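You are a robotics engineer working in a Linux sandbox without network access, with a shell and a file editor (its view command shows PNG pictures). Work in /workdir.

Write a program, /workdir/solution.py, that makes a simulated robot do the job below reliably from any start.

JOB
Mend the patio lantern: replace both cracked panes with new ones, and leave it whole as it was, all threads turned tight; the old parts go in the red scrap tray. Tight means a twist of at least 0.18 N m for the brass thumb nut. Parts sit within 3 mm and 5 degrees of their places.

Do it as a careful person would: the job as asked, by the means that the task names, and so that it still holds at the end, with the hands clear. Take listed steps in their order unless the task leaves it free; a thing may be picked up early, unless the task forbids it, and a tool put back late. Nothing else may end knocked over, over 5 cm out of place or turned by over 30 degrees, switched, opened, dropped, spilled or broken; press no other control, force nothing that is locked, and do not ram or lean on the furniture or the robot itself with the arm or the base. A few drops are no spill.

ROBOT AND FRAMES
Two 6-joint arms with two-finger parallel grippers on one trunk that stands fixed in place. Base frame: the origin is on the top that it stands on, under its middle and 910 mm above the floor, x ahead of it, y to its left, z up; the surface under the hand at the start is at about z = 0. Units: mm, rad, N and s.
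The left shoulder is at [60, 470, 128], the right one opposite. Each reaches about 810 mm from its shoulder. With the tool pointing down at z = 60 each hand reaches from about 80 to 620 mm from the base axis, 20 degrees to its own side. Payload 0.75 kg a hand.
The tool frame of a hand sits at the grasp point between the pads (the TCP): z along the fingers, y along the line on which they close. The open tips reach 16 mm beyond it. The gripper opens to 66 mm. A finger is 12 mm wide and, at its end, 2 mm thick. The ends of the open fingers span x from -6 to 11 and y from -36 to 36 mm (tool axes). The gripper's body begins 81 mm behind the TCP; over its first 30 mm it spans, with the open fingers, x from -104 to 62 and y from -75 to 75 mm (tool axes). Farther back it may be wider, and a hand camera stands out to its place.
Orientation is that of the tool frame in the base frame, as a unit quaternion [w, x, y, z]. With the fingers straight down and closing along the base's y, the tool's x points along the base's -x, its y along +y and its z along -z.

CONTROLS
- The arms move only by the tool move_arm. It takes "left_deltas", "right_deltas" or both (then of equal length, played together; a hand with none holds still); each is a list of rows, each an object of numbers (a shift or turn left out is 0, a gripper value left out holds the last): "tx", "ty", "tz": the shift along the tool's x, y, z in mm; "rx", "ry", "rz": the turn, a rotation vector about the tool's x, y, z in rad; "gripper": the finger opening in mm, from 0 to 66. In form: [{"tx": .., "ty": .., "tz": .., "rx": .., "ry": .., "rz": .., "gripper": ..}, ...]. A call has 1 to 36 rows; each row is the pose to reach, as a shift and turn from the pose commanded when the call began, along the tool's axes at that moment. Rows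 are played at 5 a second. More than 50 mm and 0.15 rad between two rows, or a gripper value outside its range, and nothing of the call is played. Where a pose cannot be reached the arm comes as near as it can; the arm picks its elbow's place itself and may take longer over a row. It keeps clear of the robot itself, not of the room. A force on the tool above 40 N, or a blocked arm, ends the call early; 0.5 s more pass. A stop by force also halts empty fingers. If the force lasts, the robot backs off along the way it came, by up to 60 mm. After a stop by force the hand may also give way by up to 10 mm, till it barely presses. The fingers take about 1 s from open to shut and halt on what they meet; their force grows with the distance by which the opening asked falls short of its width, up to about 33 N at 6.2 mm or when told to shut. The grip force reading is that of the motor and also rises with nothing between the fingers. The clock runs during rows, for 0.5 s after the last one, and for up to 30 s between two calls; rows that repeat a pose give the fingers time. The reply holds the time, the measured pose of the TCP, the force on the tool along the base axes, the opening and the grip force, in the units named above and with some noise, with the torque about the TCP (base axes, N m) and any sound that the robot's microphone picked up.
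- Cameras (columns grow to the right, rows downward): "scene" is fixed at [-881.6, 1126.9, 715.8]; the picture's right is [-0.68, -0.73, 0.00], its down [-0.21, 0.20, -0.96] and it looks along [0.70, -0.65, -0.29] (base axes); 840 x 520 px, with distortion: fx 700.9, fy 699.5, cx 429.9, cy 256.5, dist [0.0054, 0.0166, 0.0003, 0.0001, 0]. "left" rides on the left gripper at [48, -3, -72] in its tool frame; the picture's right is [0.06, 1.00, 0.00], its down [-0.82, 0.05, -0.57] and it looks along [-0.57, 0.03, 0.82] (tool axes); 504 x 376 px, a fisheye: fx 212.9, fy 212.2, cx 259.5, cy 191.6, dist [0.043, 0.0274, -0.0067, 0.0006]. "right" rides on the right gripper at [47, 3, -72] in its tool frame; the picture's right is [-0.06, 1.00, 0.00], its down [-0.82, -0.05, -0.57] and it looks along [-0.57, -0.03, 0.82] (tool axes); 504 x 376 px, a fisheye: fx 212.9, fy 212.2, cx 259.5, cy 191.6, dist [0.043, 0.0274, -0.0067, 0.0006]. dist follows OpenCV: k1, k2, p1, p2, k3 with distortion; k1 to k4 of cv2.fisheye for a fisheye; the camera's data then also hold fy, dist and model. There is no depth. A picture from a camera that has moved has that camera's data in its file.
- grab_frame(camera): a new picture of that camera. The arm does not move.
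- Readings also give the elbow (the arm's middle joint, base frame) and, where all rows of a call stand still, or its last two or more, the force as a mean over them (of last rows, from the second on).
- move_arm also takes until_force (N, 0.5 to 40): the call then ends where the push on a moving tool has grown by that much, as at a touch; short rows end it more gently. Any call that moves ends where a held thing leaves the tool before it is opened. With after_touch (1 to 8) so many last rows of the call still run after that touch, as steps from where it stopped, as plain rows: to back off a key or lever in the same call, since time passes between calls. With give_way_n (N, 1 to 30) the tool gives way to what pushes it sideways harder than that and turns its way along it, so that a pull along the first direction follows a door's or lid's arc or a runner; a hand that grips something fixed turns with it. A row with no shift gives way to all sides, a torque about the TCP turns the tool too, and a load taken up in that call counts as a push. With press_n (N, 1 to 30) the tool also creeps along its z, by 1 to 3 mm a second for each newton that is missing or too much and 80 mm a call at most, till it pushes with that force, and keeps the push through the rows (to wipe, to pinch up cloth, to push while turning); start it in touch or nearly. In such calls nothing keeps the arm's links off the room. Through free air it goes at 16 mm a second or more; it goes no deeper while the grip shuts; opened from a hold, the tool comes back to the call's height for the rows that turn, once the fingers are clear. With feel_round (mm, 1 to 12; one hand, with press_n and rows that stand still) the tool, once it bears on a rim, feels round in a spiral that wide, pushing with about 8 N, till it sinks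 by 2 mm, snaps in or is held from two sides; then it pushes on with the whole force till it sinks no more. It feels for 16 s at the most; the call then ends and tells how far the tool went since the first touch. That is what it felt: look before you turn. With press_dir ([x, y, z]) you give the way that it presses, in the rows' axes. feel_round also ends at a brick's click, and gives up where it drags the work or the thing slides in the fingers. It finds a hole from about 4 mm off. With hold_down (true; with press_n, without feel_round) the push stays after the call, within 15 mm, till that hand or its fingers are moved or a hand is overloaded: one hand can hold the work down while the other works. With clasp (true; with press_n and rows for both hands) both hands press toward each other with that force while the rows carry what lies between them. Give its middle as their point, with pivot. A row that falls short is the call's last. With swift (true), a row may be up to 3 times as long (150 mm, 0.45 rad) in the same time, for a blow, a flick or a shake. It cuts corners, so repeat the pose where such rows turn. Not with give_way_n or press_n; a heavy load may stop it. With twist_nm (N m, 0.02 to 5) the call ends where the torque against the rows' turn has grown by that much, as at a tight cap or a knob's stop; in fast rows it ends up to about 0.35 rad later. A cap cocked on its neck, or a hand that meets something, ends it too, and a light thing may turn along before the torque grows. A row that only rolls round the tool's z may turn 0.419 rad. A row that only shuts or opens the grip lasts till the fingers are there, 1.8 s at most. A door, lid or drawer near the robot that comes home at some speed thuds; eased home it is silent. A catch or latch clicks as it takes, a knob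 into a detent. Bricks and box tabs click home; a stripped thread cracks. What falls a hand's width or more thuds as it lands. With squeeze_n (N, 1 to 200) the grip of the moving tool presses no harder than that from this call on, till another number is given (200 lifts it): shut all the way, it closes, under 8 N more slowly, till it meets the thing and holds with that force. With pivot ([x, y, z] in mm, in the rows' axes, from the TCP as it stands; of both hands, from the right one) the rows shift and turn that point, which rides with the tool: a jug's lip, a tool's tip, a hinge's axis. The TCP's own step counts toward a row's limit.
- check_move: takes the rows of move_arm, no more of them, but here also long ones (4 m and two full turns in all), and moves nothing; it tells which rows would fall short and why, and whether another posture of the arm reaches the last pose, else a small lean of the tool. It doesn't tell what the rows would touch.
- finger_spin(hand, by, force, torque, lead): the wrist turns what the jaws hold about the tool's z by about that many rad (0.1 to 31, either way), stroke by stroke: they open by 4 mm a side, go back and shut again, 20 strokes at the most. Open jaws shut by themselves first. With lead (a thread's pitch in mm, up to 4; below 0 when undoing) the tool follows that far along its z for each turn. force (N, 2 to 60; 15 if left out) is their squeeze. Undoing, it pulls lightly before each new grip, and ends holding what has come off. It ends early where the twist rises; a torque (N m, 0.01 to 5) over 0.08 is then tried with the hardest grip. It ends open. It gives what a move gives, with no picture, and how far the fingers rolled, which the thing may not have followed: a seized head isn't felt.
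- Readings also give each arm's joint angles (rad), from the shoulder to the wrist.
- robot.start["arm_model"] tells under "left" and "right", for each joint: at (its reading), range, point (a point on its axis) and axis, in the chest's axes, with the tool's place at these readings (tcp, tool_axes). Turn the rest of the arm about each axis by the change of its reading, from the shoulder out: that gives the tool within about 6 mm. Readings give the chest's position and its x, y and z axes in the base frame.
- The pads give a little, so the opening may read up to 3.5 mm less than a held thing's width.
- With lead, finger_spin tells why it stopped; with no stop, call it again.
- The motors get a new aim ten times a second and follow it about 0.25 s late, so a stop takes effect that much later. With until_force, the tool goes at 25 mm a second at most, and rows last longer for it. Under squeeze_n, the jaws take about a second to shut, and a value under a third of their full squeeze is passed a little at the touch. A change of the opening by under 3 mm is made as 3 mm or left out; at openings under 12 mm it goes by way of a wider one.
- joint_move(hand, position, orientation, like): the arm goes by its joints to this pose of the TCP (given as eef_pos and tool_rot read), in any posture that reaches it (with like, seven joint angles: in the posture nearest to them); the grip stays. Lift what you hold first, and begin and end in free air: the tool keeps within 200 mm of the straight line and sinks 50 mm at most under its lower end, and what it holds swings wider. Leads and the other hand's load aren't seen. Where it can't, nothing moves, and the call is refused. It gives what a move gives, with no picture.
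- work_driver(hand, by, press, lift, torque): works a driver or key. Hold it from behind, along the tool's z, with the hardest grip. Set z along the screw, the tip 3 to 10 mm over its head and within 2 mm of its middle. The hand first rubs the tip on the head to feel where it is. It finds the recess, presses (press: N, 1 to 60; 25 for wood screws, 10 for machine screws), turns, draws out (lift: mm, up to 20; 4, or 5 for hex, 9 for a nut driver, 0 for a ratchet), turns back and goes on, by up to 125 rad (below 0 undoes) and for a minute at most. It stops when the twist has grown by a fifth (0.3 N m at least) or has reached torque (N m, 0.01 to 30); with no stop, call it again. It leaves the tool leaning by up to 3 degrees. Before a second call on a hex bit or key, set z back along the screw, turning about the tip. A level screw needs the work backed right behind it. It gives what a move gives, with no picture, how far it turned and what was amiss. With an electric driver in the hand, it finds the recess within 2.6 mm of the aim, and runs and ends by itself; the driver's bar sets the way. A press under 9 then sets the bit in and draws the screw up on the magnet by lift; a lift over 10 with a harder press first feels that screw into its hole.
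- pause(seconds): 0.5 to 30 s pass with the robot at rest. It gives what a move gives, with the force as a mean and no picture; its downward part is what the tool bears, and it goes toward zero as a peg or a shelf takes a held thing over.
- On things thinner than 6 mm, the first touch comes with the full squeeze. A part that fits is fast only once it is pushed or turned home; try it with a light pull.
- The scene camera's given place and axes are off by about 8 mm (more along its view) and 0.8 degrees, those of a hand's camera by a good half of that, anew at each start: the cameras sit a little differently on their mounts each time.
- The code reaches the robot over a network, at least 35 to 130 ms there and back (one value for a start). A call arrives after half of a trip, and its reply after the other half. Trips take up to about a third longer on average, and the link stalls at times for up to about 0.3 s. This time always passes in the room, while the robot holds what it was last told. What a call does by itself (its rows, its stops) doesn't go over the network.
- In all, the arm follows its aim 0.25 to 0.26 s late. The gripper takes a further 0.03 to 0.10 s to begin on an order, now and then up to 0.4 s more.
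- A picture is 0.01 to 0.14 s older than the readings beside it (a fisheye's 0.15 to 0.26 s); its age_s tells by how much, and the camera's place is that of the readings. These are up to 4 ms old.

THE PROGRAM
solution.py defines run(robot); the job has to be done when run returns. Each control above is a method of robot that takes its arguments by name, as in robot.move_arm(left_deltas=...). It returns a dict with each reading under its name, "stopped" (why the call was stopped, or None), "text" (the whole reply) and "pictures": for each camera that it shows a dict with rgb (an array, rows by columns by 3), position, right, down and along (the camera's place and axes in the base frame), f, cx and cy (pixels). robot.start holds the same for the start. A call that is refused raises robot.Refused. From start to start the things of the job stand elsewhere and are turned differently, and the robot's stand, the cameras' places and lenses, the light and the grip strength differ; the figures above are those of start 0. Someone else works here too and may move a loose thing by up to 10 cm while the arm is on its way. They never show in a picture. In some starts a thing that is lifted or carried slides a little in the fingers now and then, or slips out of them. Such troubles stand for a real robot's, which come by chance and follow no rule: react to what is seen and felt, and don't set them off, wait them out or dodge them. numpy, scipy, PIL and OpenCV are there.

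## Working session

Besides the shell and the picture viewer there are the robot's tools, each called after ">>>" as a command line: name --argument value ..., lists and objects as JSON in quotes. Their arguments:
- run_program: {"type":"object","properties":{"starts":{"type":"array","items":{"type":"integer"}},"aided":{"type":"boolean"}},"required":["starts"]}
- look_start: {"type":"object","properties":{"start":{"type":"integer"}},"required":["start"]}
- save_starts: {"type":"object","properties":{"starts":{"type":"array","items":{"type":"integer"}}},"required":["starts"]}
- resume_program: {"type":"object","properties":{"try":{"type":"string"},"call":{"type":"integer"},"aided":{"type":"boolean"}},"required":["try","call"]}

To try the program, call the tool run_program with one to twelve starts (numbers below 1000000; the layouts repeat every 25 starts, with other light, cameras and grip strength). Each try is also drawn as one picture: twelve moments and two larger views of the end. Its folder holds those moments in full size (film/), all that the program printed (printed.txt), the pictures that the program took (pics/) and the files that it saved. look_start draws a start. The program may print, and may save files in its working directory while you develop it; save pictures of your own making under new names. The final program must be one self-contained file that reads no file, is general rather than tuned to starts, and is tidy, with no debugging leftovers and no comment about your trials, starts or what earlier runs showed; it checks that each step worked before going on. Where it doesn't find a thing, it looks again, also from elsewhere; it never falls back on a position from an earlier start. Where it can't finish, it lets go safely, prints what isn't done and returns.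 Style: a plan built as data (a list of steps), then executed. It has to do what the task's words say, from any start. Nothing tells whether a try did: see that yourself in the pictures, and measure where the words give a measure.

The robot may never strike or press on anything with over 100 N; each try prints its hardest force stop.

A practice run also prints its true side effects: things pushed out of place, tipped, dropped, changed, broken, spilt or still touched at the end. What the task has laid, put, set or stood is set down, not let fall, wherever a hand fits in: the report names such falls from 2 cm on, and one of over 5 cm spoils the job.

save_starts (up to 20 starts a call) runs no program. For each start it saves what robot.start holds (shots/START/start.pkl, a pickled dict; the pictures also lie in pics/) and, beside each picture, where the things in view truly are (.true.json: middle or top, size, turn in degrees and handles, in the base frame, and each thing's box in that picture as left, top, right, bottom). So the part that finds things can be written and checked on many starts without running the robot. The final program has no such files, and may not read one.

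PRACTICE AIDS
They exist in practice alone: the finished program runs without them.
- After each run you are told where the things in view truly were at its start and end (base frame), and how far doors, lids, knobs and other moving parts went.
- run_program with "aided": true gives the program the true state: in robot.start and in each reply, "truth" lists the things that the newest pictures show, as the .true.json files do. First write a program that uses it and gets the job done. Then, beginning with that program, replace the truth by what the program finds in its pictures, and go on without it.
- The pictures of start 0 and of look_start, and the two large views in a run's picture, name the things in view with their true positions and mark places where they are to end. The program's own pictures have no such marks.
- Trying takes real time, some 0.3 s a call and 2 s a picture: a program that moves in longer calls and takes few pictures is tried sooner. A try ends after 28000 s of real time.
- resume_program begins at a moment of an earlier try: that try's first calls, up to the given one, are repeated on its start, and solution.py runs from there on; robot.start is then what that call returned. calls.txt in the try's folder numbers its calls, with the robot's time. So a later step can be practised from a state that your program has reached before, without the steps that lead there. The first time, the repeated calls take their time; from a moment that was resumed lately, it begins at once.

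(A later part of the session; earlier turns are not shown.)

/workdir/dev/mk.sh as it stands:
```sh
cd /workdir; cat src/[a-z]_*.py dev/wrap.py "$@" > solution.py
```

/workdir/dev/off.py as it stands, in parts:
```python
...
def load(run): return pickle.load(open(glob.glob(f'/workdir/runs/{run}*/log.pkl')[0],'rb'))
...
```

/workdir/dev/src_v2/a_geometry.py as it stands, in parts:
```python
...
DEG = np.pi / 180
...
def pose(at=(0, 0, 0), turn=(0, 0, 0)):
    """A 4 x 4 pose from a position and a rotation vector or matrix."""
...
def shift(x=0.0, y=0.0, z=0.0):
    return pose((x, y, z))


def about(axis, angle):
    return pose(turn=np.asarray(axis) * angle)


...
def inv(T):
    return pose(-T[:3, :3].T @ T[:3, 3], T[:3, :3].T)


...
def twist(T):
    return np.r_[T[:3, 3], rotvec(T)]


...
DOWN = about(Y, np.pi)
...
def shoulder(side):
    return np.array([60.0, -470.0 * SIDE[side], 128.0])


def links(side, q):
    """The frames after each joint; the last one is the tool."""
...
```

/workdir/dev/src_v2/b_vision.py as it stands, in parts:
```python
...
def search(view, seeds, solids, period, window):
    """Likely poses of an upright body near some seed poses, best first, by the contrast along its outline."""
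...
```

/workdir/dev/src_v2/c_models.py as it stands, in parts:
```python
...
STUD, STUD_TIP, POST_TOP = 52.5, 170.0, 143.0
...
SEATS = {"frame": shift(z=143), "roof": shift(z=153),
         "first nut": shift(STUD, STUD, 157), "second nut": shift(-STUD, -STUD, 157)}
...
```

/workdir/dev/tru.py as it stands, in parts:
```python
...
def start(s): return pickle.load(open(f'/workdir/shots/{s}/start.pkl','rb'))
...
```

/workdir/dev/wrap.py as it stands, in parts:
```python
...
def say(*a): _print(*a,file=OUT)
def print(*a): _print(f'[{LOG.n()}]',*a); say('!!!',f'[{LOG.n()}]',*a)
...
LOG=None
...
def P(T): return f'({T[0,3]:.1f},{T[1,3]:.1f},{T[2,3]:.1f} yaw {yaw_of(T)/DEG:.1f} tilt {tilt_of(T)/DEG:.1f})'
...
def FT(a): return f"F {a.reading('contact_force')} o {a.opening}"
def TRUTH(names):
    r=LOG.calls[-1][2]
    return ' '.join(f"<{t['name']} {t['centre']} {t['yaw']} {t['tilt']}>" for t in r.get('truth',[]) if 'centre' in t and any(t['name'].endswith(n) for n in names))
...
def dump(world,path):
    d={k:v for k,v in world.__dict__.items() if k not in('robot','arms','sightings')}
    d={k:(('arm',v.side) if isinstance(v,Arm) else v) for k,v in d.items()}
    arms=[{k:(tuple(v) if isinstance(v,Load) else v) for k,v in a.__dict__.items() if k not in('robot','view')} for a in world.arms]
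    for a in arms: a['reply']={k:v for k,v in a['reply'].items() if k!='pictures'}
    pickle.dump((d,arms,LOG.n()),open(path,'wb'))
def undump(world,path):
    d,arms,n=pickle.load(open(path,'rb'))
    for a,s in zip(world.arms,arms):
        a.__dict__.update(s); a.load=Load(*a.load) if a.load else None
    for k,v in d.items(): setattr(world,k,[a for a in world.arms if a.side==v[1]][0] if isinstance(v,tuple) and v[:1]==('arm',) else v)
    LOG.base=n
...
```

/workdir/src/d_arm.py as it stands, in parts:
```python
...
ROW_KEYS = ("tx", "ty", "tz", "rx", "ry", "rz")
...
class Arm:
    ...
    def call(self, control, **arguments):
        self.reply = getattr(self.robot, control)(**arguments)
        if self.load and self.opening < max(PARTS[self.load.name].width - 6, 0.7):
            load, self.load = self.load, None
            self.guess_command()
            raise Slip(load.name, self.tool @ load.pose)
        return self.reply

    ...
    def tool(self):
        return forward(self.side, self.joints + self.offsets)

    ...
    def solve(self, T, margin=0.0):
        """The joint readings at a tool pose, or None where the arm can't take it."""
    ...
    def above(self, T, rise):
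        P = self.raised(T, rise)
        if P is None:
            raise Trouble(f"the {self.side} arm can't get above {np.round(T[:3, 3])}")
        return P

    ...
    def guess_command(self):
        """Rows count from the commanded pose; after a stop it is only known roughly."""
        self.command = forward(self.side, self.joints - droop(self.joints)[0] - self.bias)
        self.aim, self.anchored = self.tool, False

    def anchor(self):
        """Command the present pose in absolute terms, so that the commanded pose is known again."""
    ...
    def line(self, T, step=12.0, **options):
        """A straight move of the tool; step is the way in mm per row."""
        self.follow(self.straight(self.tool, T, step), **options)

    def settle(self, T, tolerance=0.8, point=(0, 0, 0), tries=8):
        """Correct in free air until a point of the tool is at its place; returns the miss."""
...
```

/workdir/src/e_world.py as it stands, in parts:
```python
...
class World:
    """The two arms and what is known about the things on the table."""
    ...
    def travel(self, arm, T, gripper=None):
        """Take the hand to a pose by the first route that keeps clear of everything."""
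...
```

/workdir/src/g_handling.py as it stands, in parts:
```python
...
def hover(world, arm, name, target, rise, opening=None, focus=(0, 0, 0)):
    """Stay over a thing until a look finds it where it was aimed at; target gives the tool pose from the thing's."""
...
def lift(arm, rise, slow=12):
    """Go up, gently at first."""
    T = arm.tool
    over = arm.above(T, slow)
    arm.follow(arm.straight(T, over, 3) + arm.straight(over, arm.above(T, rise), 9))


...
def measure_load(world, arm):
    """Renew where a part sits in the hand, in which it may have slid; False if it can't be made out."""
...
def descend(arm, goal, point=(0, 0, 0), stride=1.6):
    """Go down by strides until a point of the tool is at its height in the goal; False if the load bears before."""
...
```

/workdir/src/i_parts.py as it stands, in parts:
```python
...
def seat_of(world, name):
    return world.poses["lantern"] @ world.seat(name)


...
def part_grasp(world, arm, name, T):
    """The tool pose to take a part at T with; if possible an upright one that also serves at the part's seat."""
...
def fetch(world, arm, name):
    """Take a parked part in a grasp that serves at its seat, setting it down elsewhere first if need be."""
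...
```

```bash
cd /workdir && cat > dev/p_body.py <<'EOF'
import re
def main(robot):
    w=World(robot)
    for arm in w.arms:
        arm.anchor()
    arm=w.arms[0]
    w.travel(w.arms[1], pose(shoulder('right') + (250, 0, 210)) @ DOWN)
    res=[]
    for z,y,lean in product((20,190,300),range(-60,341,40),((0,0),(0,0.4),(0,-0.3),(0.4,0),(-0.3,0))):
        Ts=[pose((x,y,z),(*lean,0))@about(Z,-1.0)@DOWN for x in range(260,-20,-8)]
        Ts=[T for T in Ts if arm.solve(T) is not None]
        if len(Ts)<3: continue
        rows=[dict(zip(ROW_KEYS,map(float,twist(inv(arm.command)@T)))) for T in Ts]
        try:
            r=robot.r.check_move(left_deltas=rows)
        except Exception as e:
            say('ERR',z,y,lean,str(e)[:200]); continue
        res.append((z,y,lean,Ts,r['text']))
        m=re.search(r'fall short: row (\d+)',r['text'])
        if m:
            k=int(m.group(1))-1; T=Ts[k]; fr=links('left',arm.solve(T))
            say(z,y,lean,'tcp',T[:3,3],'wrist',fr[4][:3,3],'elbow',fr[2][:3,3],re.search(r'\((.*?);',r['text']).group(1))
        else: say(z,y,lean,'ok to',Ts[-1][:3,3])
    pickle.dump(res,open('body.pkl','wb'))
EOF
sh dev/mk.sh dev/p_body.py
```

```text
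(no output)
```

>>> run_program --starts '[1]' --aided true

```text
start 1: the program ran to its end; ended at 29 s after 144 calls; force stops 0; side effects: none; picture: runs/029_start1/film.png
truly, at the start (base frame, mm): patio lantern middle [159.0, -4.0, 85.0], turned 84.0 degrees; lantern pane middle [227.0, -209.0, 65.0], turned 88.0 degrees; lantern pane middle [174.0, -207.0, 65.0], turned 88.0 degrees; lantern pane middle [110.0, 1.0, 85.0], turned 84.0 degrees; lantern pane middle [154.0, -53.0, 85.0], turned 174.0 degrees; lantern frame middle [159.0, -4.0, 148.0], turned 84.0 degrees; lantern roof middle [159.0, -4.0, 189.0], turned 84.0 degrees; brass thumb nut middle [206.0, -61.0, 165.0], turned 84.0 degrees; brass thumb nut middle [112.0, 54.0, 165.0], turned 84.0 degrees; cracked pane middle [209.0, -9.0, 85.0], turned 84.0 degrees; cracked pane middle [164.0, 46.0, 85.0], turned 174.0 degrees; scrap tray top [235.0, 238.0, 4.0], turned 100.0 degrees; pane block middle [201.0, -208.0, 17.0], turned 88.0 degrees; red scrap tray middle [235.0, 238.0, 15.0], turned 100.0 degrees
truly, at the end (base frame, mm): patio lantern middle [159.0, -4.0, 85.0], turned 84.0 degrees; lantern pane middle [227.0, -209.0, 65.0], turned 88.0 degrees; lantern pane middle [174.0, -207.0, 65.0], turned 88.0 degrees; lantern pane middle [110.0, 1.0, 85.0], turned 84.0 degrees; lantern pane middle [154.0, -53.0, 85.0], turned 174.0 degrees; lantern frame middle [159.0, -4.0, 148.0], turned 84.0 degrees; lantern roof middle [159.0, -4.0, 189.0], turned 84.0 degrees; brass thumb nut middle [206.0, -61.0, 165.0], turned 84.0 degrees; brass thumb nut middle [112.0, 54.0, 165.0], turned 84.0 degrees; cracked pane middle [209.0, -9.0, 85.0], turned 84.0 degrees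; cracked pane middle [164.0, 46.0, 85.0], turned 174.0 degrees; scrap tray top [235.0, 238.0, 4.0], turned 100.0 degrees; red scrap tray middle [235.0, 238.0, 15.0], turned 100.0 degrees; pane block middle [201.0, -208.0, 17.0], turned 88.0 degrees
```

```bash
cd /workdir && sed -e "s/the arm would meet the robot's body/BODY/" runs/029_start1/out.txt | cut -c1-150 | head -170
```

```text
20 -60 (0, 0) ok to [204. -60.  20.]
20 -60 (0, 0.4) ok to [124. -60.  20.]
20 -60 (-0.3, 0) ok to [188. -60.  20.]
20 -20 (0, 0) ok to [196. -20.  20.]
20 -20 (0, 0.4) ok to [116. -20.  20.]
20 -20 (0.4, 0) ok to [212. -20.  20.]
20 -20 (-0.3, 0) ok to [180. -20.  20.]
20 20 (0, 0) ok to [180.  20.  20.]
20 20 (0, 0.4) ok to [100.  20.  20.]
20 20 (0, -0.3) ok to [244.  20.  20.]
20 20 (0.4, 0) ok to [204.  20.  20.]
20 20 (-0.3, 0) ok to [164.  20.  20.]
20 60 (0, 0) ok to [172.  60.  20.]
20 60 (0, 0.4) ok to [92. 60. 20.]
20 60 (0, -0.3) ok to [228.  60.  20.]
20 60 (0.4, 0) ok to [188.  60.  20.]
20 60 (-0.3, 0) ok to [156.  60.  20.]
20 100 (0, 0) ok to [164. 100.  20.]
20 100 (0, 0.4) ok to [ 84. 100.  20.]
20 100 (0, -0.3) ok to [220. 100.  20.]
20 100 (0.4, 0) ok to [180. 100.  20.]
20 100 (-0.3, 0) ok to [148. 100.  20.]
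20 140 (0, 0) ok to [148. 140.  20.]
20 140 (0, 0.4) ok to [ 76. 140.  20.]
20 140 (0, -0.3) ok to [212. 140.  20.]
20 140 (0.4, 0) ok to [172. 140.  20.]
20 140 (-0.3, 0) ok to [132. 140.  20.]
20 180 (0, 0) ok to [140. 180.  20.]
20 180 (0, 0.4) ok to [ 60. 180.  20.]
20 180 (0, -0.3) ok to [196. 180.  20.]
20 180 (0.4, 0) ok to [164. 180.  20.]
20 180 (-0.3, 0) ok to [124. 180.  20.]
20 220 (0, 0) ok to [132. 220.  20.]
20 220 (0, 0.4) ok to [ 52. 220.  20.]
20 220 (0, -0.3) ok to [188. 220.  20.]
20 220 (0.4, 0) ok to [148. 220.  20.]
20 220 (-0.3, 0) ok to [116. 220.  20.]
20 260 (0, 0) ok to [116. 260.  20.]
20 260 (0, 0.4) ok to [ 44. 260.  20.]
20 260 (0, -0.3) ok to [180. 260.  20.]
20 260 (0.4, 0) ok to [140. 260.  20.]
20 260 (-0.3, 0) ok to [148. 260.  20.]
20 300 (0, 0) ok to [108. 300.  20.]
20 300 (0, 0.4) ok to [ 28. 300.  20.]
20 300 (0, -0.3) ok to [164. 300.  20.]
20 300 (0.4, 0) ok to [132. 300.  20.]
20 300 (-0.3, 0) ok to [196. 300.  20.]
20 340 (0, 0) ok to [164. 340.  20.]
20 340 (0, 0.4) ok to [100. 340.  20.]
20 340 (0, -0.3) ok to [236. 340.  20.]
20 340 (0.4, 0) ok to [116. 340.  20.]
20 340 (-0.3, 0) ok to [220. 340.  20.]
190 -60 (-0.3, 0) ok to [188. -60. 190.]
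190 -20 (0, 0) ok to [196. -20. 190.]
190 -20 (0, 0.4) ok to [116. -20. 190.]
190 -20 (-0.3, 0) ok to [180. -20. 190.]
190 20 (0, 0) ok to [180.  20. 190.]
190 20 (0, 0.4) ok to [100.  20. 190.]
190 20 (0, -0.3) ok to [244.  20. 190.]
190 20 (-0.3, 0) ok to [164.  20. 190.]
190 60 (0, 0) ok to [172.  60. 190.]
190 60 (0, 0.4) ok to [ 92.  60. 190.]
190 60 (0, -0.3) ok to [228.  60. 190.]
190 60 (0.4, 0) ok to [188.  60. 190.]
190 60 (-0.3, 0) ok to [156.  60. 190.]
190 100 (0, 0) ok to [164. 100. 190.]
190 100 (0, 0.4) ok to [ 84. 100. 190.]
190 100 (0, -0.3) ok to [220. 100. 190.]
190 100 (0.4, 0) ok to [180. 100. 190.]
190 100 (-0.3, 0) ok to [148. 100. 190.]
190 140 (0, 0) ok to [148. 140. 190.]
190 140 (0, 0.4) ok to [ 76. 140. 190.]
190 140 (0, -0.3) ok to [212. 140. 190.]
190 140 (0.4, 0) ok to [172. 140. 190.]
190 140 (-0.3, 0) ok to [132. 140. 190.]
190 180 (0, 0) ok to [140. 180. 190.]
190 180 (0, 0.4) ok to [ 60. 180. 190.]
190 180 (0, -0.3) ok to [196. 180. 190.]
190 180 (0.4, 0) ok to [164. 180. 190.]
190 180 (-0.3, 0) ok to [124. 180. 190.]
190 220 (0, 0) ok to [132. 220. 190.]
190 220 (0, 0.4) ok to [ 52. 220. 190.]
190 220 (0, -0.3) ok to [188. 220. 190.]
190 220 (0.4, 0) ok to [148. 220. 190.]
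190 220 (-0.3, 0) ok to [116. 220. 190.]
190 260 (0, 0) ok to [116. 260. 190.]
190 260 (0, 0.4) ok to [ 44. 260. 190.]
190 260 (0, -0.3) ok to [180. 260. 190.]
190 260 (0.4, 0) ok to [140. 260. 190.]
190 260 (-0.3, 0) ok to [100. 260. 190.]
190 300 (0, 0) ok to [108. 300. 190.]
190 300 (0, 0.4) ok to [ 28. 300. 190.]
190 300 (0, -0.3) ok to [164. 300. 190.]
190 300 (0.4, 0) ok to [132. 300. 190.]
190 300 (-0.3, 0) ok to [ 92. 300. 190.]
190 340 (0, 0) ok to [100. 340. 190.]
190 340 (0, 0.4) ok to [ 20. 340. 190.]
190 340 (0, -0.3) ok to [156. 340. 190.]
190 340 (0.4, 0) ok to [116. 340. 190.]
190 340 (-0.3, 0) ok to [ 84. 340. 190.]
300 -20 (-0.3, 0) ok to [180. -20. 300.]
300 20 (0, 0) ok to [180.  20. 300.]
300 20 (0, 0.4) ok to [100.  20. 300.]
300 20 (0, -0.3) ok to [244.  20. 300.]
300 20 (-0.3, 0) ok to [164.  20. 300.]
300 60 (0, 0) ok to [172.  60. 300.]
300 60 (0, 0.4) ok to [ 92.  60. 300.]
300 60 (0, -0.3) ok to [228.  60. 300.]
300 60 (-0.3, 0) ok to [156.  60. 300.]
300 100 (0, 0) ok to [164. 100. 300.]
300 100 (0, 0.4) ok to [ 84. 100. 300.]
300 100 (0, -0.3) ok to [220. 100. 300.]
300 100 (-0.3, 0) ok to [148. 100. 300.]
300 140 (0, 0) ok to [148. 140. 300.]
300 140 (0, 0.4) ok to [ 76. 140. 300.]
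300 140 (0, -0.3) ok to [212. 140. 300.]
300 140 (-0.3, 0) ok to [132. 140. 300.]
300 180 (0, 0) ok to [140. 180. 300.]
300 180 (0, 0.4) ok to [ 60. 180. 300.]
300 180 (0, -0.3) ok to [196. 180. 300.]
300 180 (-0.3, 0) ok to [124. 180. 300.]
300 220 (0, 0) ok to [132. 220. 300.]
300 220 (0, 0.4) ok to [ 52. 220. 300.]
300 220 (0, -0.3) ok to [188. 220. 300.]
300 220 (0.4, 0) ok to [148. 220. 300.]
300 220 (-0.3, 0) ok to [116. 220. 300.]
300 260 (0, 0) ok to [116. 260. 300.]
300 260 (0, 0.4) ok to [ 44. 260. 300.]
300 260 (0, -0.3) ok to [180. 260. 300.]
300 260 (0.4, 0) ok to [140. 260. 300.]
300 260 (-0.3, 0) ok to [100. 260. 300.]
300 300 (0, 0) ok to [108. 300. 300.]
300 300 (0, 0.4) ok to [ 28. 300. 300.]
300 300 (0, -0.3) ok to [164. 300. 300.]
300 300 (0.4, 0) ok to [132. 300. 300.]
300 300 (-0.3, 0) ok to [ 92. 300. 300.]
300 340 (0, 0) ok to [100. 340. 300.]
300 340 (0, 0.4) ok to [ 20. 340. 300.]
300 340 (0, -0.3) ok to [156. 340. 300.]
300 340 (0.4, 0) ok to [116. 340. 300.]
300 340 (-0.3, 0) ok to [ 84. 340. 300.]
```

```bash
cd /workdir && awk '/STEP 11 /,/STEP 13 /' runs/027_start3/out.txt | cut -c1-220; grep -h "jiggle" runs/027_start*/out.txt | wc -l; grep -c "jiggle" runs/027_start*/out.txt
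```

```text
=== STEP 11 call 480 t 948: put back the frame
[483 t951] recognise left lantern (301.2,123.1,0.7 yaw 55.0 tilt 0.2) q 1.00 n 188 <patio lantern [299.0, 124.0, 85.0] 56.0 0> 
[488 t961] recognise left frame (429.7,279.6,-0.3 yaw 59.6 tilt 0.3) q 1.00 n 275 <lantern frame [426.0, 282.0, 5.0] 60.0 0> 
[495 t973] approach left frame at (384.0,306.5,16.5 yaw 59.6 tilt 0.0) err [ 1.35 -0.79  0.22  0.16  0.21  0.28] q [-0.44  0.24  2.01 -0.05  0.92 -1.56] 
[496 t975] seize left frame F [-0.8  0.8  0.9] o 21.5 
[504 t992] measure_load True frame in hand [ -0.57 -52.55  24.91  -2.39   1.46  -0.11] 
[518 t1010] descend True z 167.2 miss [-0.42 -1.25 -1.44] bear 0.6 F [ 0.4 -0.5  0.8] o 21.5 
[531 t1023] descend True z 146.7 miss [-0.27 -1.05  0.45] bear 1.8 F [-0.4 -0.7  1.9] o 21.5 
[534 t1026] descend False z 139.7 miss [-0.37 -1.32  4.52] bear 11.6 F [ 0.4  0.9 11.4] o 21.5 
=== STEP 12 call 537 t 1033: put back the roof
[540 t1040] recognise left lantern (300.5,122.6,0.6 yaw 54.8 tilt 0.2) q 0.91 n 345 <patio lantern [299.0, 124.0, 85.0] 56.0 0> 
[547 t1056] recognise left roof (381.1,679.9,-1.1 yaw 149.6 tilt 0.2) q 1.00 n 192 <lantern roof [372.0, 680.0, 36.0] 150.0 0> 
[554 t1068] approach left roof at (381.1,679.9,44.0 yaw 14.6 tilt 0.0) err [-1.19 -1.42 -0.18 -0.   -0.19  0.28] q [ 0.6   0.24  1.89 -0.05  1.04  0.26] 
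[555 t1070] seize left roof F [1.3 0.9 1.9] o 33.3 
[563 t1089] measure_load True roof in hand [   1.13    0.07   45.45   -0.06    0.34 -135.39] 
[576 t1106] descend False z 167.1 miss [-0.09 -2.25  3.6 ] bear 6.0 F [ 2.2 -3.1  7.8] o 33.3 
[577 t1111] jiggle 22 -> [299.33 118.79 170.72] bear -1.2 
[579 t1113] descend False z 167.1 miss [ 0.62 -0.51  3.82] bear 5.9 F [-3.6  6.5  2.4] o 33.3 
[581 t1126] jiggle 53 -> [300.48 113.46 170.69] bear 2.4 
[588 t1133] descend False z 167.1 miss [ 0.25 -0.38  3.43] bear 7.7 F [ 1.5 -1.3  8.6] o 33.3 
[592 t1138] measure_load True roof in hand [   1.34    0.22   45.36   -0.49    0.22 -135.42] 
[606 t1156] descend False z 167.1 miss [ 0.13 -2.38  3.46] bear 6.2 F [ 3.4 -4.3  8.8] o 33.3 
[607 t1161] jiggle 22 -> [300.07 120.04 170.63] bear 0.2 
[609 t1163] descend False z 167.1 miss [ 0.49 -1.73  3.52] bear 7.9 F [-4.9  7.9  3.6] o 33.3 
[611 t1176] jiggle 53 -> [300.96 113.97 170.71] bear 3.1 
[616 t1180] descend False z 167.1 miss [ 0.52 -1.77  3.52] bear 9.3 F [ 2.6 -4.4 11.7] o 33.3 
!!! [617] put back the roof: the roof doesn't go on the studs
[625 t1202] measure_load True roof in hand [   1.77    0.18   45.2    -1.26    0.44 -135.41] 
[628 t1207] descend True z 59.2 miss [ 3.24 -1.89 -1.12] bear -1.4 F [ 0.2  0.2 -1.4] o 33.3 
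[638 t1217] descend False z 35.2 miss [ 3.28 -1.71  8.88] bear 5.1 F [-0.4  2.7  5.1] o 33.3 
[638 t1217] touch_down -1.1 at (383.2,678.3,-1.1 yaw 149.4 tilt 0.1) 
[643 t1224] recognise left roof (383.5,678.0,-1.1 yaw 149.3 tilt 0.3) q 1.00 n 193 <lantern roof [375.0, 679.0, 36.0] 150.0 0> 
[650 t1240] recognise left lantern (300.1,122.3,0.7 yaw 54.9 tilt 0.3) q 0.93 n 343 <patio lantern [299.0, 124.0, 85.0] 56.0 0> 
[657 t1255] recognise left roof (383.6,678.2,-1.2 yaw 149.4 tilt 0.2) q 1.00 n 190 <lantern roof [375.0, 679.0, 36.0] 150.0 0> 
[664 t1268] approach left roof at (383.6,678.2,44.0 yaw 14.4 tilt 0.0) err [-0.56 -1.11 -0.29 -0.14  0.   -0.03] q [ 0.59  0.24  1.89 -0.05  1.04  0.25] 
[665 t1269] seize left roof F [-2.4 -2.2 -0.3] o 33.3 
[673 t1288] measure_load True roof in hand [   1.88    0.08   45.55   -0.24    0.44 -135.21] 
[686 t1305] descend False z 167.2 miss [ 0.3  -1.72  3.35] bear 5.1 F [ 2.5 -4.8  7.6] o 33.3 
[687 t1310] jiggle 22 -> [299.57 120.01 170.54] bear 5.8 
[689 t1322] jiggle 53 -> [300.33 121.93 169.43] bear -1.3 
[692 t1326] descend True z 167.2 miss [ 0.21 -0.4  -0.25] bear 0.4 F [ 1.1 -0.8  1. ] o 33.3 
[698 t1332] descend True z 156.7 miss [ 0.38 -0.55 -0.35] bear 0.4 F [ 1.5 -1.5  1.3] o 33.3 
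[702 t1336] descend False z 149.7 miss [ 0.29 -0.39  4.7 ] bear 6.3 F [ 1.1 -0.1  6.6] o 33.3 
=== STEP 13 call 705 t 1342: put back the first nut
16
runs/027_start0/out.txt:4
runs/027_start1/out.txt:0
runs/027_start15/out.txt:0
runs/027_start18/out.txt:0
runs/027_start2/out.txt:5
runs/027_start3/out.txt:7
runs/027_start4/out.txt:0
runs/027_start7/out.txt:0
```

```bash
cd /workdir && grep -l "feel_round" dev/*.py dev/*/*.py runs/*/calls.txt 2>/dev/null | head; ls dev runs | head -120; grep -h "feel" runs/*/out.txt runs/*/printed.txt 2>/dev/null | cut -c1-300 | head -20
```

```text
dev:
D.pkl
L.pkl
base0.py
cur.py
e1.py
e2.py
e30.py
e31.py
e32.py
e33.py
e34.py
e35.py
e36.py
ed.py
exp1.py
exp10.py
exp11.py
exp12.py
exp13.py
exp14.py
exp15.py
exp16.py
exp2.py
exp3.py
exp4.py
exp5.py
exp6.py
exp7.py
exp8.py
exp9.py
exp_common.py
full.py
layouts.py
lib.py
m.png
mk.sh
mont.py
o1.txt
o2.txt
off.py
p_body.py
rec.py
res.py
sc0.png
sc1.png
show.py
src_v1
src_v2
t1.py
t10.py
t11.py
t12.py
t13.py
t14.py
t2.py
t20.py
t21.py
t22.py
t23.py
t24.py
t25.py
t26.py
t27.py
t28.py
t3.py
t30.py
t31.py
t32.py
t33.py
t34.py
t35.py
t4.py
t5.py
t6.py
t7.py
t8.py
t9.py
tru.py
vis.py
wrap.py
z1.png
z2.png

runs:
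003_start6
004_start1
004_start10
004_start13
005_start1
006_start18
006_start7
007_start20
007_start6
008_start2
009_start2
010_start2
011_start2
012_start2
013_start13
013_start2
014_start8
015_start8
016_start8
017_start8
018_start8
019_start8
020_start8
021_start3
022_start3
023_start12
024_start12
025_start1
025_start4
025_start5
025_start7
026_start1
026_start15
026_start18
026_start3
```

```bash
cd /workdir && grep -h -B2 -A2 "jiggle" runs/027_start{0,2}/out.txt runs/02[3-6]*/out.txt | cut -c1-170 | head -150
```

```text
[458 t967] recognise left lantern (253.9,39.6,1.8 yaw -25.0 tilt 0.3) q 1.00 n 128 <patio lantern [258.0, 41.0, 85.0] 155.0 0> 
[467 t978] descend False z 140.6 miss [ 1.32 -0.62  5.47] bear 5.4 F [ 2.1 -5.7  8.8] o 1.9 
[468 t982] jiggle 13 -> [228.86 101.93 146.11] bear 0.4 
[469 t983] descend False z 140.6 miss [ 0.28 -0.4   5.29] bear 7.7 F [-2.9  5.4  4.3] o 1.9 
[470 t988] jiggle 22 -> [230.05  99.77 145.51] bear 8.7 
[471 t995] jiggle 31 -> [229.52  99.22 145.11] bear 6.7 
[477 t1008] pane_ends 9.8 -1.0 
[477 t1008] measure_pane False 
--
[638 t1261] measure_load True first nut in hand [ -0.48  -0.03  21.19  -0.8    2.01 -45.23] 
[649 t1274] descend False z 166.6 miss [ 0.68 -0.92  3.84] bear 8.3 F [ 3.4 -5.8 11.2] o 23.1 
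[650 t1279] jiggle 22 -> [323.36  66.46 167.42] bear 0.2 
[652 t1281] descend True z 166.6 miss [ 0.25  0.33 -3.12] bear 1.3 F [ 2.9 -4.   3.3] o 23.1 
[657 t1287] descend False z 159.1 miss [0.23 0.22 4.31] bear 9.9 F [ 2.3 -2.4 11.2] o 23.1 
--
[371 t802] recognise right lantern (243.0,-77.2,1.0 yaw -175.6 tilt 0.2) q 0.98 n 149 <patio lantern [246.0, -80.0, 85.0] 4.0 0> 
[381 t814] descend False z 140.2 miss [0.33 0.57 3.56] bear 6.3 F [2.5 4.5 9. ] o 1.8 
[382 t817] jiggle 13 -> [ 203.61 -129.9   141.05] bear 0.6 
[384 t819] descend True z 140.2 miss [ 0.51  0.1  -0.96] bear -0.8 F [-1.5 -4.4 -3.2] o 1.8 
[386 t821] descend True z 139.7 miss [ 2.48 -0.86 -0.32] bear -2.5 F [3.1 3.9 0. ] o 1.8 
--
[514 t1009] recognise right lantern (243.4,-76.7,1.4 yaw -175.8 tilt 0.2) q 0.98 n 133 <patio lantern [245.0, -80.0, 85.0] 4.0 0> 
[523 t1019] descend False z 140.6 miss [-0.6  -0.57  2.76] bear 5.6 F [2.6 4.1 8.2] o 1.8 
[524 t1022] jiggle 13 -> [ 295.15 -118.68  143.32] bear 3.7 
[527 t1025] descend False z 140.6 miss [-0.32 -0.05  2.79] bear 5.0 F [2.8 7.2 9.1] o 1.8 
[528 t1031] jiggle 22 -> [ 293.44 -120.25  143.21] bear 3.0 
[531 t1034] descend False z 140.6 miss [-0.26 -0.4   2.67] bear 7.7 F [ 2.2  6.  11.1] o 1.8 
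[532 t1040] jiggle 31 -> [ 293.01 -120.87  142.92] bear 2.1 
[534 t1042] descend False z 140.6 miss [-0.34 -0.83  2.36] bear 8.4 F [ 3.3  4.4 11.3] o 1.8 
[538 t1048] pane_ends 3.8 -1.8 
--
[726 t1327] measure_load True first nut in hand [ -1.23  -0.05  18.35  -0.73   1.4  -44.89] 
[731 t1333] descend False z 167.2 miss [-0.43 -1.72  3.43] bear 8.7 F [1.1 1.3 9.3] o 23.1 
[732 t1338] jiggle 22 -> [ 193.39 -133.45  169.3 ] bear -1.7 
[735 t1341] descend True z 167.2 miss [-0.09  0.    0.57] bear 1.3 F [1.3 3.8 2.8] o 23.1 
[739 t1345] descend False z 159.7 miss [0.38 0.36 4.15] bear 9.0 F [ 1.6  4.  10.5] o 23.1 
--
[468 t1031] descend z 241.3 lag 0.3 xy [1.06 0.44] F [3.5 8.7 3.5] o 1.9 
[469 t1032] descend z 236.8 lag 2.7 xy [ 0.63 -0.26] F [3.1 8.1 2.8] o 1.9 
[470 t1036] jiggle 13 -> [217.77 -56.84 137.51] F [4.7 7.6 3.7] o 1.9 
[471 t1041] jiggle 22 -> [217.84 -57.   137.6 ] F [1.9 5.1 0.5] o 1.9 
[472 t1048] jiggle 31 -> [217.88 -57.38 139.01] F [0.6 2.7 0.5] o 1.9 
[480 t1069] descend z 112.0 lag -0.1 xy [ 0.17 -0.84] F [1.7 0.2 2.8] o 1.9 
[481 t1070] descend z 109.0 lag -0.2 xy [ 0.79 -0.45] F [0.5 1.1 2.1] o 1.9 
--
[510 t1119] descend z 236.7 lag 5.9 xy [ 1.78 -0.04] F [3.9 9.2 5.6] o 1.9 
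[511 t1120] descend z 239.1 lag 3.0 xy [2.39 0.26] F [-2.  -5.4 -1.5] o 1.9 
[512 t1123] jiggle 13 -> [220.26 -56.4  140.9 ] F [ 0.2 -0.1  2.1] o 1.9 
[513 t1129] jiggle 22 -> [220.09 -56.23 140.65] F [0.7 3.  2.5] o 1.9 
[514 t1136] jiggle 31 -> [218.64 -55.76 138.32] F [-0.2 -0.9  0. ] o 1.9 
[515 t1137] descend z 233.4 lag 1.2 xy [-0.26  0.15] F [2.9 8.6 3.5] o 1.9 
[516 t1139] descend z 224.7 lag 0.4 xy [-0.41 -0.85] F [-3.3 -8.1 -4.2] o 1.9 
--
[471 t975] descend z 245.9 lag 2.1 xy [0.72 0.24] F [3.9 5.9 3.1] o 1.8 
[472 t976] descend z 240.2 lag 3.1 xy [ 0.35 -0.47] F [4.5 6.5 2. ] o 1.8 
[473 t980] jiggle 13 -> [ 288.02 -117.04  143.31] F [ 1.8  0.8 -1. ] o 1.8 
[474 t985] jiggle 22 -> [ 288.14 -117.63  144.54] F [3.9 5.3 2.9] o 1.8 
[475 t992] jiggle 31 -> [ 288.26 -118.8   143.34] F [-1.1 -1.5 -3.4] o 1.8 
[479 t998] descend z 111.6 lag -3.2 xy [-0.08 -0.55] F [-2.9 -7.  -2. ] o 1.8 
[480 t999] descend z 108.6 lag -0.3 xy [ 0.21 -0.04] F [0.5 0.6 1.7] o 1.8 
--
[511 t1040] descend z 235.7 lag 4.7 xy [ 0.22 -1.59] F [5.5 5.6 3. ] o 1.8 
[512 t1040] descend z 236.9 lag 5.5 xy [-0.18 -1.19] F [-3.2 -4.5 -4.3] o 1.8 
[513 t1044] jiggle 13 -> [ 287.79 -117.48  141.98] F [-0.8 -2.7 -2.7] o 1.8 
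[514 t1049] jiggle 22 -> [ 287.44 -117.54  141.32] F [-0.4 -2.  -0.8] o 1.8 
[515 t1056] jiggle 31 -> [ 287.24 -117.24  141.73] F [-0.4 -2.1 -1.5] o 1.8 
[519 t1063] descend z 112.3 lag -0.0 xy [-0.87 -0.82] F [1.  2.  2.1] o 1.8 
[520 t1064] descend z 109.3 lag 0.5 xy [-0.58 -0.11] F [0.1 1.9 2.3] o 1.8 
--
[547 t1099] descend z 241.0 lag 1.3 xy [1.28 0.57] F [5.  6.7 2.3] o 1.8 
[548 t1101] descend z 236.5 lag 2.7 xy [1.19 0.27] F [6.  7.1 2.7] o 1.8 
[549 t1104] jiggle 13 -> [ 288.53 -117.55  136.68] F [ 2.5  2.8 -0.3] o 1.8 
[550 t1109] jiggle 22 -> [ 288.02 -117.77  137.52] F [ 2.   3.1 -0.7] o 1.8 
[551 t1116] jiggle 31 -> [ 287.46 -117.4   138.78] F [2.4 3.1 1. ] o 1.8 
[555 t1123] descend z 112.8 lag -1.7 xy [ 0.84 -0.19] F [0.2 2.  1.9] o 1.8 
[556 t1124] descend z 109.8 lag -1.5 xy [0.74 0.12] F [0.9 1.8 2.4] o 1.8 
--
[588 t1166] descend z 240.9 lag 1.8 xy [1.47 1.12] F [6.6 6.5 3. ] o 1.8 
[589 t1167] descend z 236.4 lag 3.8 xy [1.49 0.01] F [6.7 6.5 4.5] o 1.8 
[590 t1171] jiggle 13 -> [ 289.46 -117.59  136.81] F [6.1 6.6 2.7] o 1.8 
[591 t1176] jiggle 22 -> [ 289.43 -118.09  137.68] F [ 3.1  3.  -0.6] o 1.8 
[592 t1183] jiggle 31 -> [ 289.13 -118.49  138.08] F [3.3 3.9 1.6] o 1.8 
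Traceback (most recent call last):
  File "solution.py", line 1913, in run
--
[510 t1054] descend z 247.0 lag 2.0 xy [-0.46  0.03] F [3.6 7.8 3.3] o 1.8 
[511 t1056] descend z 241.3 lag 2.3 xy [-0.17 -0.07] F [3.6 8.3 2.9] o 1.8 
[512 t1059] jiggle 13 -> [238.68 -78.52 142.09] F [ 1.3  2.4 -0.1] o 1.8 
[513 t1064] jiggle 22 -> [238.92 -78.67 143.76] F [1.6 2.9 0.6] o 1.8 
[514 t1071] jiggle 31 -> [238.93 -77.65 144.42] F [ 0.5  0.8 -2.5] o 1.8 
[522 t1089] descend z 112.8 lag 2.3 xy [1.28 0.95] F [-0.3  0.9  2.1] o 1.8 
[522 t1089] touch_down 15.3 at (251.3,-338.6,15.3 yaw -150.1 tilt 0.3) 
--
[796 t1495] measure_load first nut in hand [-0.15 -0.05 18.13  0.1   0.46 45.08] 
[805 t1505] descend False z 167.7 miss [0.39 1.04 3.43] bear 5.6 F [4.5 5.2 8.4] o 23.0 
[806 t1510] jiggle 22 -> [337.46 -55.89 170.57] bear 5.1 
[808 t1522] jiggle 53 -> [338.02 -56.32 170.3 ] bear -1.3 
[811 t1525] descend True z 167.7 miss [-0.11  0.   -1.07] bear 3.3 F [2.4 2.7 4.7] o 23.0 
[815 t1529] descend False z 160.2 miss [-0.34 -0.44  3.92] bear 8.6 F [1.8 2.5 9.8] o 23.0 
--
[504 t1078] measure_load frame in hand [  0.86 -53.02  15.86   0.02   0.18  89.92] 
[521 t1100] descend False z 168.3 miss [1.1  0.73 2.61] bear 9.3 F [-1.3 -1.6  8.6] o 21.3 
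[522 t1106] jiggle 22 -> [ 238.91 -147.1   169.03] bear 4.4 
[523 t1107] descend True z 168.3 miss [0.31 0.08 0.34] bear 4.9 F [ -4.8 -10.1   0.9] o 21.3 
[524 t1108] descend False z 147.8 miss [ 0.21  0.07 20.21] bear 7.9 F [-3.4 -3.2  6.4] o 21.3 
[525 t1113] jiggle 22 -> [ 239.31 -147.24  166.64] bear 5.3 
[527 t1125] jiggle 53 -> [ 240.14 -147.45  165.45] bear 1.9 
[529 t1128] descend False z 147.8 miss [-0.19 -0.01 17.02] bear 7.9 F [-2.2 -2.3  6.9] o 21.3 
[533 t1133] recognise right lantern (237.7,-148.0,1.7 yaw 51.2 tilt 0.1) q 1.00 n 45 <patio lantern [239.0, -149.0, 85.0] -127.0 0> 
[535 t1134] measure_load frame in hand [  1.57 -53.17  14.42  -1.51  -3.22  90.94] 
[547 t1150] descend False z 168.2 miss [1.25 1.52 3.29] bear 9.4 F [-0.6  0.1  9.3] o 21.3 
[548 t1155] jiggle 22 -> [ 238.5  -147.7   169.03] bear 4.0 
[549 t1156] descend True z 168.2 miss [ 0.35 -0.04  0.01] bear 1.3 F [-3.1 -9.1 -2.1] o 21.3 
[550 t1158] descend False z 147.7 miss [ 0.42 -0.21 19.41] bear 8.8 F [-2.4 -2.2  7.8] o 21.3 
[551 t1163] jiggle 22 -> [ 238.55 -148.03  165.21] bear 0.3 
[562 t1175] descend False z 147.7 miss [-0.41  0.35  2.86] bear 6.1 F [-1.3 -3.5  5. ] o 21.3 
[564 t1187] jiggle 53 -> [ 238.66 -148.15  147.79] bear -0.4 
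[565 t1188] descend True z 147.7 miss [0.   0.   0.09] bear -4.2 F [-0.4  0.  -4.2] o 21.3 
[568 t1191] descend False z 140.7 miss [0.19 0.03 6.79] bear 6.6 F [-2.6 -3.9  5.3] o 21.3 
--
[597 t1251] measure_load roof in hand [ 0.6  -0.17 42.75  0.2  -0.56 45.  ] 
[609 t1267] descend False z 167.5 miss [0.95 1.47 3.65] bear 5.0 F [1.  3.7 6.7] o 33.2 
[610 t1272] jiggle 22 -> [ 239.3  -146.33  171.18] bear 3.5 
[613 t1276] descend False z 167.5 miss [0.9  1.55 3.41] bear 9.2 F [ 0.7  2.3 10.3] o 33.2 
[615 t1288] jiggle 53 -> [ 242.21 -145.11  170.91] bear 5.2 
[619 t1293] measure_load roof in hand [ 1.17  0.03 42.65  0.26  0.38 45.14] 
[629 t1306] descend False z 167.5 miss [1.22 1.65 3.61] bear 9.7 F [ 1.5  3.9 11.6] o 33.2 
[630 t1311] jiggle 22 -> [ 238.54 -147.06  170.6 ] bear 7.1 
[632 t1323] jiggle 53 -> [ 238.83 -147.58  168.37] bear -2.5 
[633 t1324] descend True z 167.5 miss [-0.21 -0.05 -0.48] bear -2.2 F [-3.9 -7.7 -6. ] o 33.2 
[640 t1332] descend True z 157.0 miss [-0.18  0.14  0.6 ] bear 0.3 F [-0.1  0.4  0.4] o 33.2 
--
[668 t1387] measure_load first nut in hand [ 0.33 -0.06 18.15  0.19  0.21 -0.15] 
[676 t1397] descend False z 167.5 miss [0.64 0.61 3.28] bear 8.8 F [ 1.4  3.1 10.1] o 23.1 
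[677 t1402] jiggle 22 -> [229.94 -74.07 170.  ] bear 0.3 
[682 t1408] descend True z 167.5 miss [-0.37  0.29 -0.46] bear 3.5 F [-0.8  0.2  3.5] o 23.1 
[685 t1411] descend False z 160.0 miss [-0.67 -0.45  3.73] bear 7.4 F [-0.1  0.5  7.6] o 23.1 
```

```bash
cd /workdir && python3 - <<'EOF'
import pickle
s=pickle.load(open('shots/1/start.pkl','rb'))
for side in ('left','right'):
    print(side,[ (j['range'],round(j['at'],2)) for j in s['arm_model'][side]['joints']] if 'joints' in s['arm_model'][side] else s['arm_model'][side])
EOF
cat > dev/p_feel.py <<'EOF'
def main(robot):
    w=World(robot); undump(w,'/workdir/runs/027_start3/step12.pkl')
    arm,name=w.worker,'roof'
    focus = SEATS[name][:3, 3] * (1, 1, 0) + Z * 160
    rise = STUD_TIP + 14 - SEATS[name][2, 3]
    hover(w, arm, "lantern", lambda L: part_grasp(w, arm, name, L @ SEATS[name]), rise, 66, focus)
    fetch(w,arm,name)
    for off,yaw in (((0,0),0),((0,-2.5),0),((2.5,0),0),((-2,2),0),((0,0),1.5),((3,2),-1)):
        w.travel(arm, arm.above(seat_of(w,name)@inv(arm.load.pose), rise))
        measure_load(w,arm)
        height, point = STUD_TIP - SEATS[name][2, 3], arm.load.pose[:3, 3]
        T=shift(*off)@seat_of(w,name)@about(Z,yaw*DEG)@inv(arm.load.pose)
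        arm.line(shift(z=height + 5) @ T, 4)
        arm.settle(shift(z=height + 5) @ T, 0.6, point)
        ok=descend(arm,shift(z=height-3.5)@T,point)
        say('OFF',off,yaw,'descend',ok,P(arm.tool@arm.load.pose),LOG.t)
        if not ok:
            r=arm.call('move_arm',**{arm.side+'_deltas':[{}, {}]},press_n=8,feel_round=4)
            say('FEEL',r['stopped'],P(arm.tool@arm.load.pose),FT(arm),arm.bearing,LOG.t,TRUTH(['patio lantern','roof']))
            arm.guess_command()
        lift(arm,45,25)
EOF
sh dev/mk.sh dev/p_feel.py
```

```text
left {'at': [1.04179, 0.21799, 0.0, 1.02782, 0.00105, 1.90712, 1.03969], 'range': [[-3.05433, 3.05433], [-1.81514, 1.22173], [0.0, 0.0], [0.03491, 3.10669], [-3.05433, 3.05433], [-1.8326, 2.19911], [-3.05433, 3.05433]], 'point': [[60.0, 470.0, -48.0], [60.0, 470.0, 0.0], [60.0, 470.0, 0.0], [122.1, 363.8, 280.1], [217.7, 200.2, 343.9], [265.6, 118.4, 375.9], [264.9, 119.4, 271.1]], 'axis': [[0.0, 0.0, -1.0], [0.8633, 0.5047, 0.0], [0.0, 0.0, 0.0], [0.8633, 0.5047, 0.0], [-0.4783, 0.8181, -0.3194], [0.8635, 0.5044, -0.0009], [0.0065, -0.0093, 0.9999]], 'slides': [False, False, False, False, False, False, False], 'tcp': [264.3, 120.2, 176.2], 'tool_axes': [[-1.0, 0.0016, 0.0057], [0.0017, 1.0, 0.0093], [-0.0057, 0.0093, -0.9999]]}
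right {'at': [1.04336, 0.23824, 0.0, 1.00007, 0.00105, 1.91567, 1.04091], 'range': [[-3.05433, 3.05433], [-1.81514, 1.22173], [0.0, 0.0], [0.03491, 3.10669], [-3.05433, 3.05433], [-1.8326, 2.19911], [-3.05433, 3.05433]], 'point': [[60.0, -470.0, -48.0], [60.0, -470.0, 0.0], [60.0, -470.0, 0.0], [124.7, -358.8, 277.5], [219.9, -195.5, 342.8], [267.5, -113.8, 375.5], [266.7, -114.9, 270.7]], 'axis': [[0.0, 0.0, 1.0], [-0.8641, 0.5033, 0.0], [0.0, 0.0, 0.0], [-0.8641, 0.5033, 0.0], [0.4757, 0.8168, 0.3265], [-0.8643, 0.503, 0.001], [-0.007, -0.01, -0.9999]], 'slides': [False, False, False, False, False, False, False], 'tcp': [266.1, -115.8, 175.7], 'tool_axes': [[-1.0, -0.0021, 0.0063], [-0.0021, 0.9999, -0.01], [-0.0062, -0.01, -0.9999]]}
```

>>> resume_program --try "027_start3" --call 537 --aided true

```text
start 3: the program ran to its end; ended at 1231 s after 108 calls; force stops 0; side effects: lantern roof is still touched; picture: runs/030_start3/film.png
truly, at the start (base frame, mm): patio lantern middle [299.0, 124.0, 85.0], turned 56.0 degrees; lantern pane middle [204.0, -126.0, 65.0], turned 63.0 degrees; lantern pane middle [157.0, -102.0, 65.0], turned 63.0 degrees; lantern pane middle [257.0, 153.0, 85.0], turned 56.0 degrees; lantern pane middle [270.0, 83.0, 85.0], turned 146.0 degrees; lantern frame middle [299.0, 124.0, 148.0], turned 56.0 degrees; lantern roof middle [299.0, 124.0, 189.0], turned 56.0 degrees; brass thumb nut middle [312.0, 51.0, 165.0], turned 56.0 degrees; brass thumb nut middle [285.0, 197.0, 165.0], turned 56.0 degrees; cracked pane middle [340.0, 96.0, 85.0], turned 56.0 degrees; cracked pane middle [327.0, 166.0, 85.0], turned 146.0 degrees; scrap tray top [258.0, 392.0, 4.0], turned 54.0 degrees; red scrap tray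 middle [258.0, 392.0, 15.0], turned 54.0 degrees
truly, at the end (base frame, mm): patio lantern middle [299.0, 124.0, 85.0], turned 56.0 degrees; lantern pane middle [327.0, 165.0, 85.0], turned 146.0 degrees; lantern pane middle [340.0, 95.0, 85.0], turned 56.0 degrees; lantern pane middle [257.0, 153.0, 85.0], turned 56.0 degrees; lantern pane middle [270.0, 83.0, 85.0], turned 146.0 degrees; lantern frame middle [299.0, 123.0, 148.0], turned 55.0 degrees; lantern roof middle [299.0, 123.0, 230.0], turned 56.0 degrees; brass thumb nut middle [313.0, 540.0, 9.0], turned 39.0 degrees; brass thumb nut middle [374.0, 502.0, 9.0], turned 35.0 degrees; cracked pane middle [244.0, 363.0, 6.0], turned 153.0 degrees; cracked pane middle [275.0, 416.0, 8.0], turned 148.0 degrees; scrap tray top [258.0, 392.0, 4.0], turned 54.0 degrees; pane block middle [181.0, -114.0, 17.0], turned 63.0 degrees; red scrap tray middle [258.0, 392.0, 15.0], turned 54.0 degrees
```

```bash
cd /workdir && cut -c1-330 runs/030_start3/out.txt
```

```text
[540 t1040] recognise left lantern (300.6,122.5,0.8 yaw 55.0 tilt 0.1) q 0.92 n 344 <patio lantern [299.0, 124.0, 85.0] 56.0 0> 
[547 t1056] recognise left roof (381.0,679.8,-1.3 yaw 149.6 tilt 0.3) q 1.00 n 193 <lantern roof [372.0, 680.0, 36.0] 150.0 0> 
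[554 t1068] approach left roof at (381.0,679.8,44.0 yaw 14.6 tilt 0.0) err [-0.34 -1.38 -0.17 -0.03  0.03  0.09] q [ 0.6   0.24  1.89 -0.05  1.04  0.26] 
[555 t1070] seize left roof F [-0.5  1.4  0.9] o 33.3 
[563 t1089] measure_load True roof in hand [   0.94    0.01   45.38    0.01    0.36 -135.11] 
[576 t1106] descend False z 167.3 miss [-0.13 -1.79  3.33] bear 5.5 F [ 2.5 -3.9  7.7] o 33.3 
OFF (0, 0) 0 descend False (300.8,120.5,170.6 yaw 54.8 tilt 0.3) 1106.3
   # 577 move_arm ['the left tool went since the first touch: [0.6, 0.6, -7.0]', 'stopped in row 2 (left hand): it sank and bears again, or is held from two sides; the commanded pose is now the measured one']
FEEL stopped in row 2 (left hand): it sank and bears again, or is held from two sides; the commanded pose is now the measured one (302.1,120.0,163.7 yaw 54.1 tilt 2.0) F [-0.7 -0.1 -2.5] o 33.3 -2.3510716495327317 1114.0 <patio lantern [299.0, 124.0, 85.0] 56.0 0> <lantern roof [300.0, 122.0, 199.0] 54.0 5>
[582 t1121] measure_load True roof in hand [   5.56    0.17   44.85   -8.35    3.53 -134.88] 
[589 t1131] descend False z 167.3 miss [ 0.78 -0.77  3.38] bear 6.2 F [ 2.5 -3.1  8. ] o 33.3 
OFF (0, -2.5) 0 descend False (301.7,119.0,170.7 yaw 55.0 tilt 0.2) 1130.8
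   # 590 move_arm ['the left tool went since the first touch: [-0.7, 3.2, -17.1]', 'stopped in row 2 (left hand): it sank and bears again, or is held from two sides; the commanded pose is now the measured one']
FEEL stopped in row 2 (left hand): it sank and bears again, or is held from two sides; the commanded pose is now the measured one (301.0,121.4,153.8 yaw 54.9 tilt 1.1) F [-1.7  1.9 -3. ] o 33.3 -1.9525346184310457 1137.3 <patio lantern [299.0, 124.0, 85.0] 56.0 0> <lantern roof [299.0, 123.0, 189.0] 56.0 0>
[595 t1144] measure_load True roof in hand [   6.15    0.25   44.67   -9.69    4.02 -134.87] 
[604 t1156] descend False z 167.3 miss [ 0.73 -0.83  3.51] bear 7.7 F [ 2.1 -3.3  9.5] o 33.3 
OFF (2.5, 0) 0 descend False (304.1,121.5,170.8 yaw 55.1 tilt 0.5) 1155.5
   # 605 move_arm ['the left tool went since the first touch: [-3.4, 1.5, -17.4]', 'stopped in row 2 (left hand): it sank and bears again, or is held from two sides; the commanded pose is now the measured one']
FEEL stopped in row 2 (left hand): it sank and bears again, or is held from two sides; the commanded pose is now the measured one (301.1,120.5,153.5 yaw 54.5 tilt 4.1) F [-2.2  2.  -2.3] o 33.3 -1.1229522242176655 1162.4 <patio lantern [299.0, 124.0, 85.0] 56.0 0> <lantern roof [298.0, 124.0, 189.0] 55.0 0>
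[610 t1170] measure_load True roof in hand [   8.94   -0.1    43.79  -14.02    6.59 -134.68] 
[618 t1180] descend True z 167.3 miss [ 0.48 -0.53 -1.78] bear -1.9 F [ 2.9 -3.1 -0.1] o 33.3 
OFF (-2, 2) 0 descend True (299.4,123.8,165.5 yaw 55.1 tilt 0.2) 1179.6
[622 t1186] measure_load True roof in hand [   8.92   -0.09   43.79  -14.09    6.46 -134.65] 
[628 t1193] descend False z 167.3 miss [ 0.2  -1.    3.56] bear 6.5 F [ 1.8 -3.2  8.1] o 33.3 
OFF (0, 0) 1.5 descend False (301.1,121.3,170.8 yaw 56.6 tilt 0.4) 1193.2
   # 629 move_arm ['the left tool went since the first touch: [-3.9, -1.4, -8.1]', 'stopped in row 2 (left hand): it sank and bears again, or is held from two sides; the commanded pose is now the measured one']
FEEL stopped in row 2 (left hand): it sank and bears again, or is held from two sides; the commanded pose is now the measured one (298.3,118.8,162.6 yaw 57.2 tilt 2.6) F [-1.3  1.  -3.1] o 33.3 -2.4355524252089125 1200.7 <patio lantern [299.0, 124.0, 85.0] 56.0 0> <lantern roof [295.0, 121.0, 198.0] 57.0 6>
[634 t1208] measure_load True roof in hand [  14.07    0.27   41.97  -23.17    9.53 -133.45] 
[643 t1220] descend False z 167.3 miss [ 1.2  -1.58  3.37] bear 7.3 F [ 2.  -1.4  8.3] o 33.3 
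OFF (3, 2) -1 descend False (305.1,122.7,170.6 yaw 53.9 tilt 0.5) 1220.2
   # 644 move_arm ['the left tool went since the first touch: [-3.8, 0.4, -17.4]', 'stopped in row 2 (left hand): it sank and bears again, or is held from two sides; the commanded pose is now the measured one']
FEEL stopped in row 2 (left hand): it sank and bears again, or is held from two sides; the commanded pose is now the measured one (301.3,120.5,153.7 yaw 55.1 tilt 3.7) F [-1.5  1.7 -1.9] o 33.3 -1.0861345634286044 1227.1 <patio lantern [299.0, 124.0, 85.0] 56.0 0> <lantern roof [299.0, 123.0, 189.0] 56.0 0>
```

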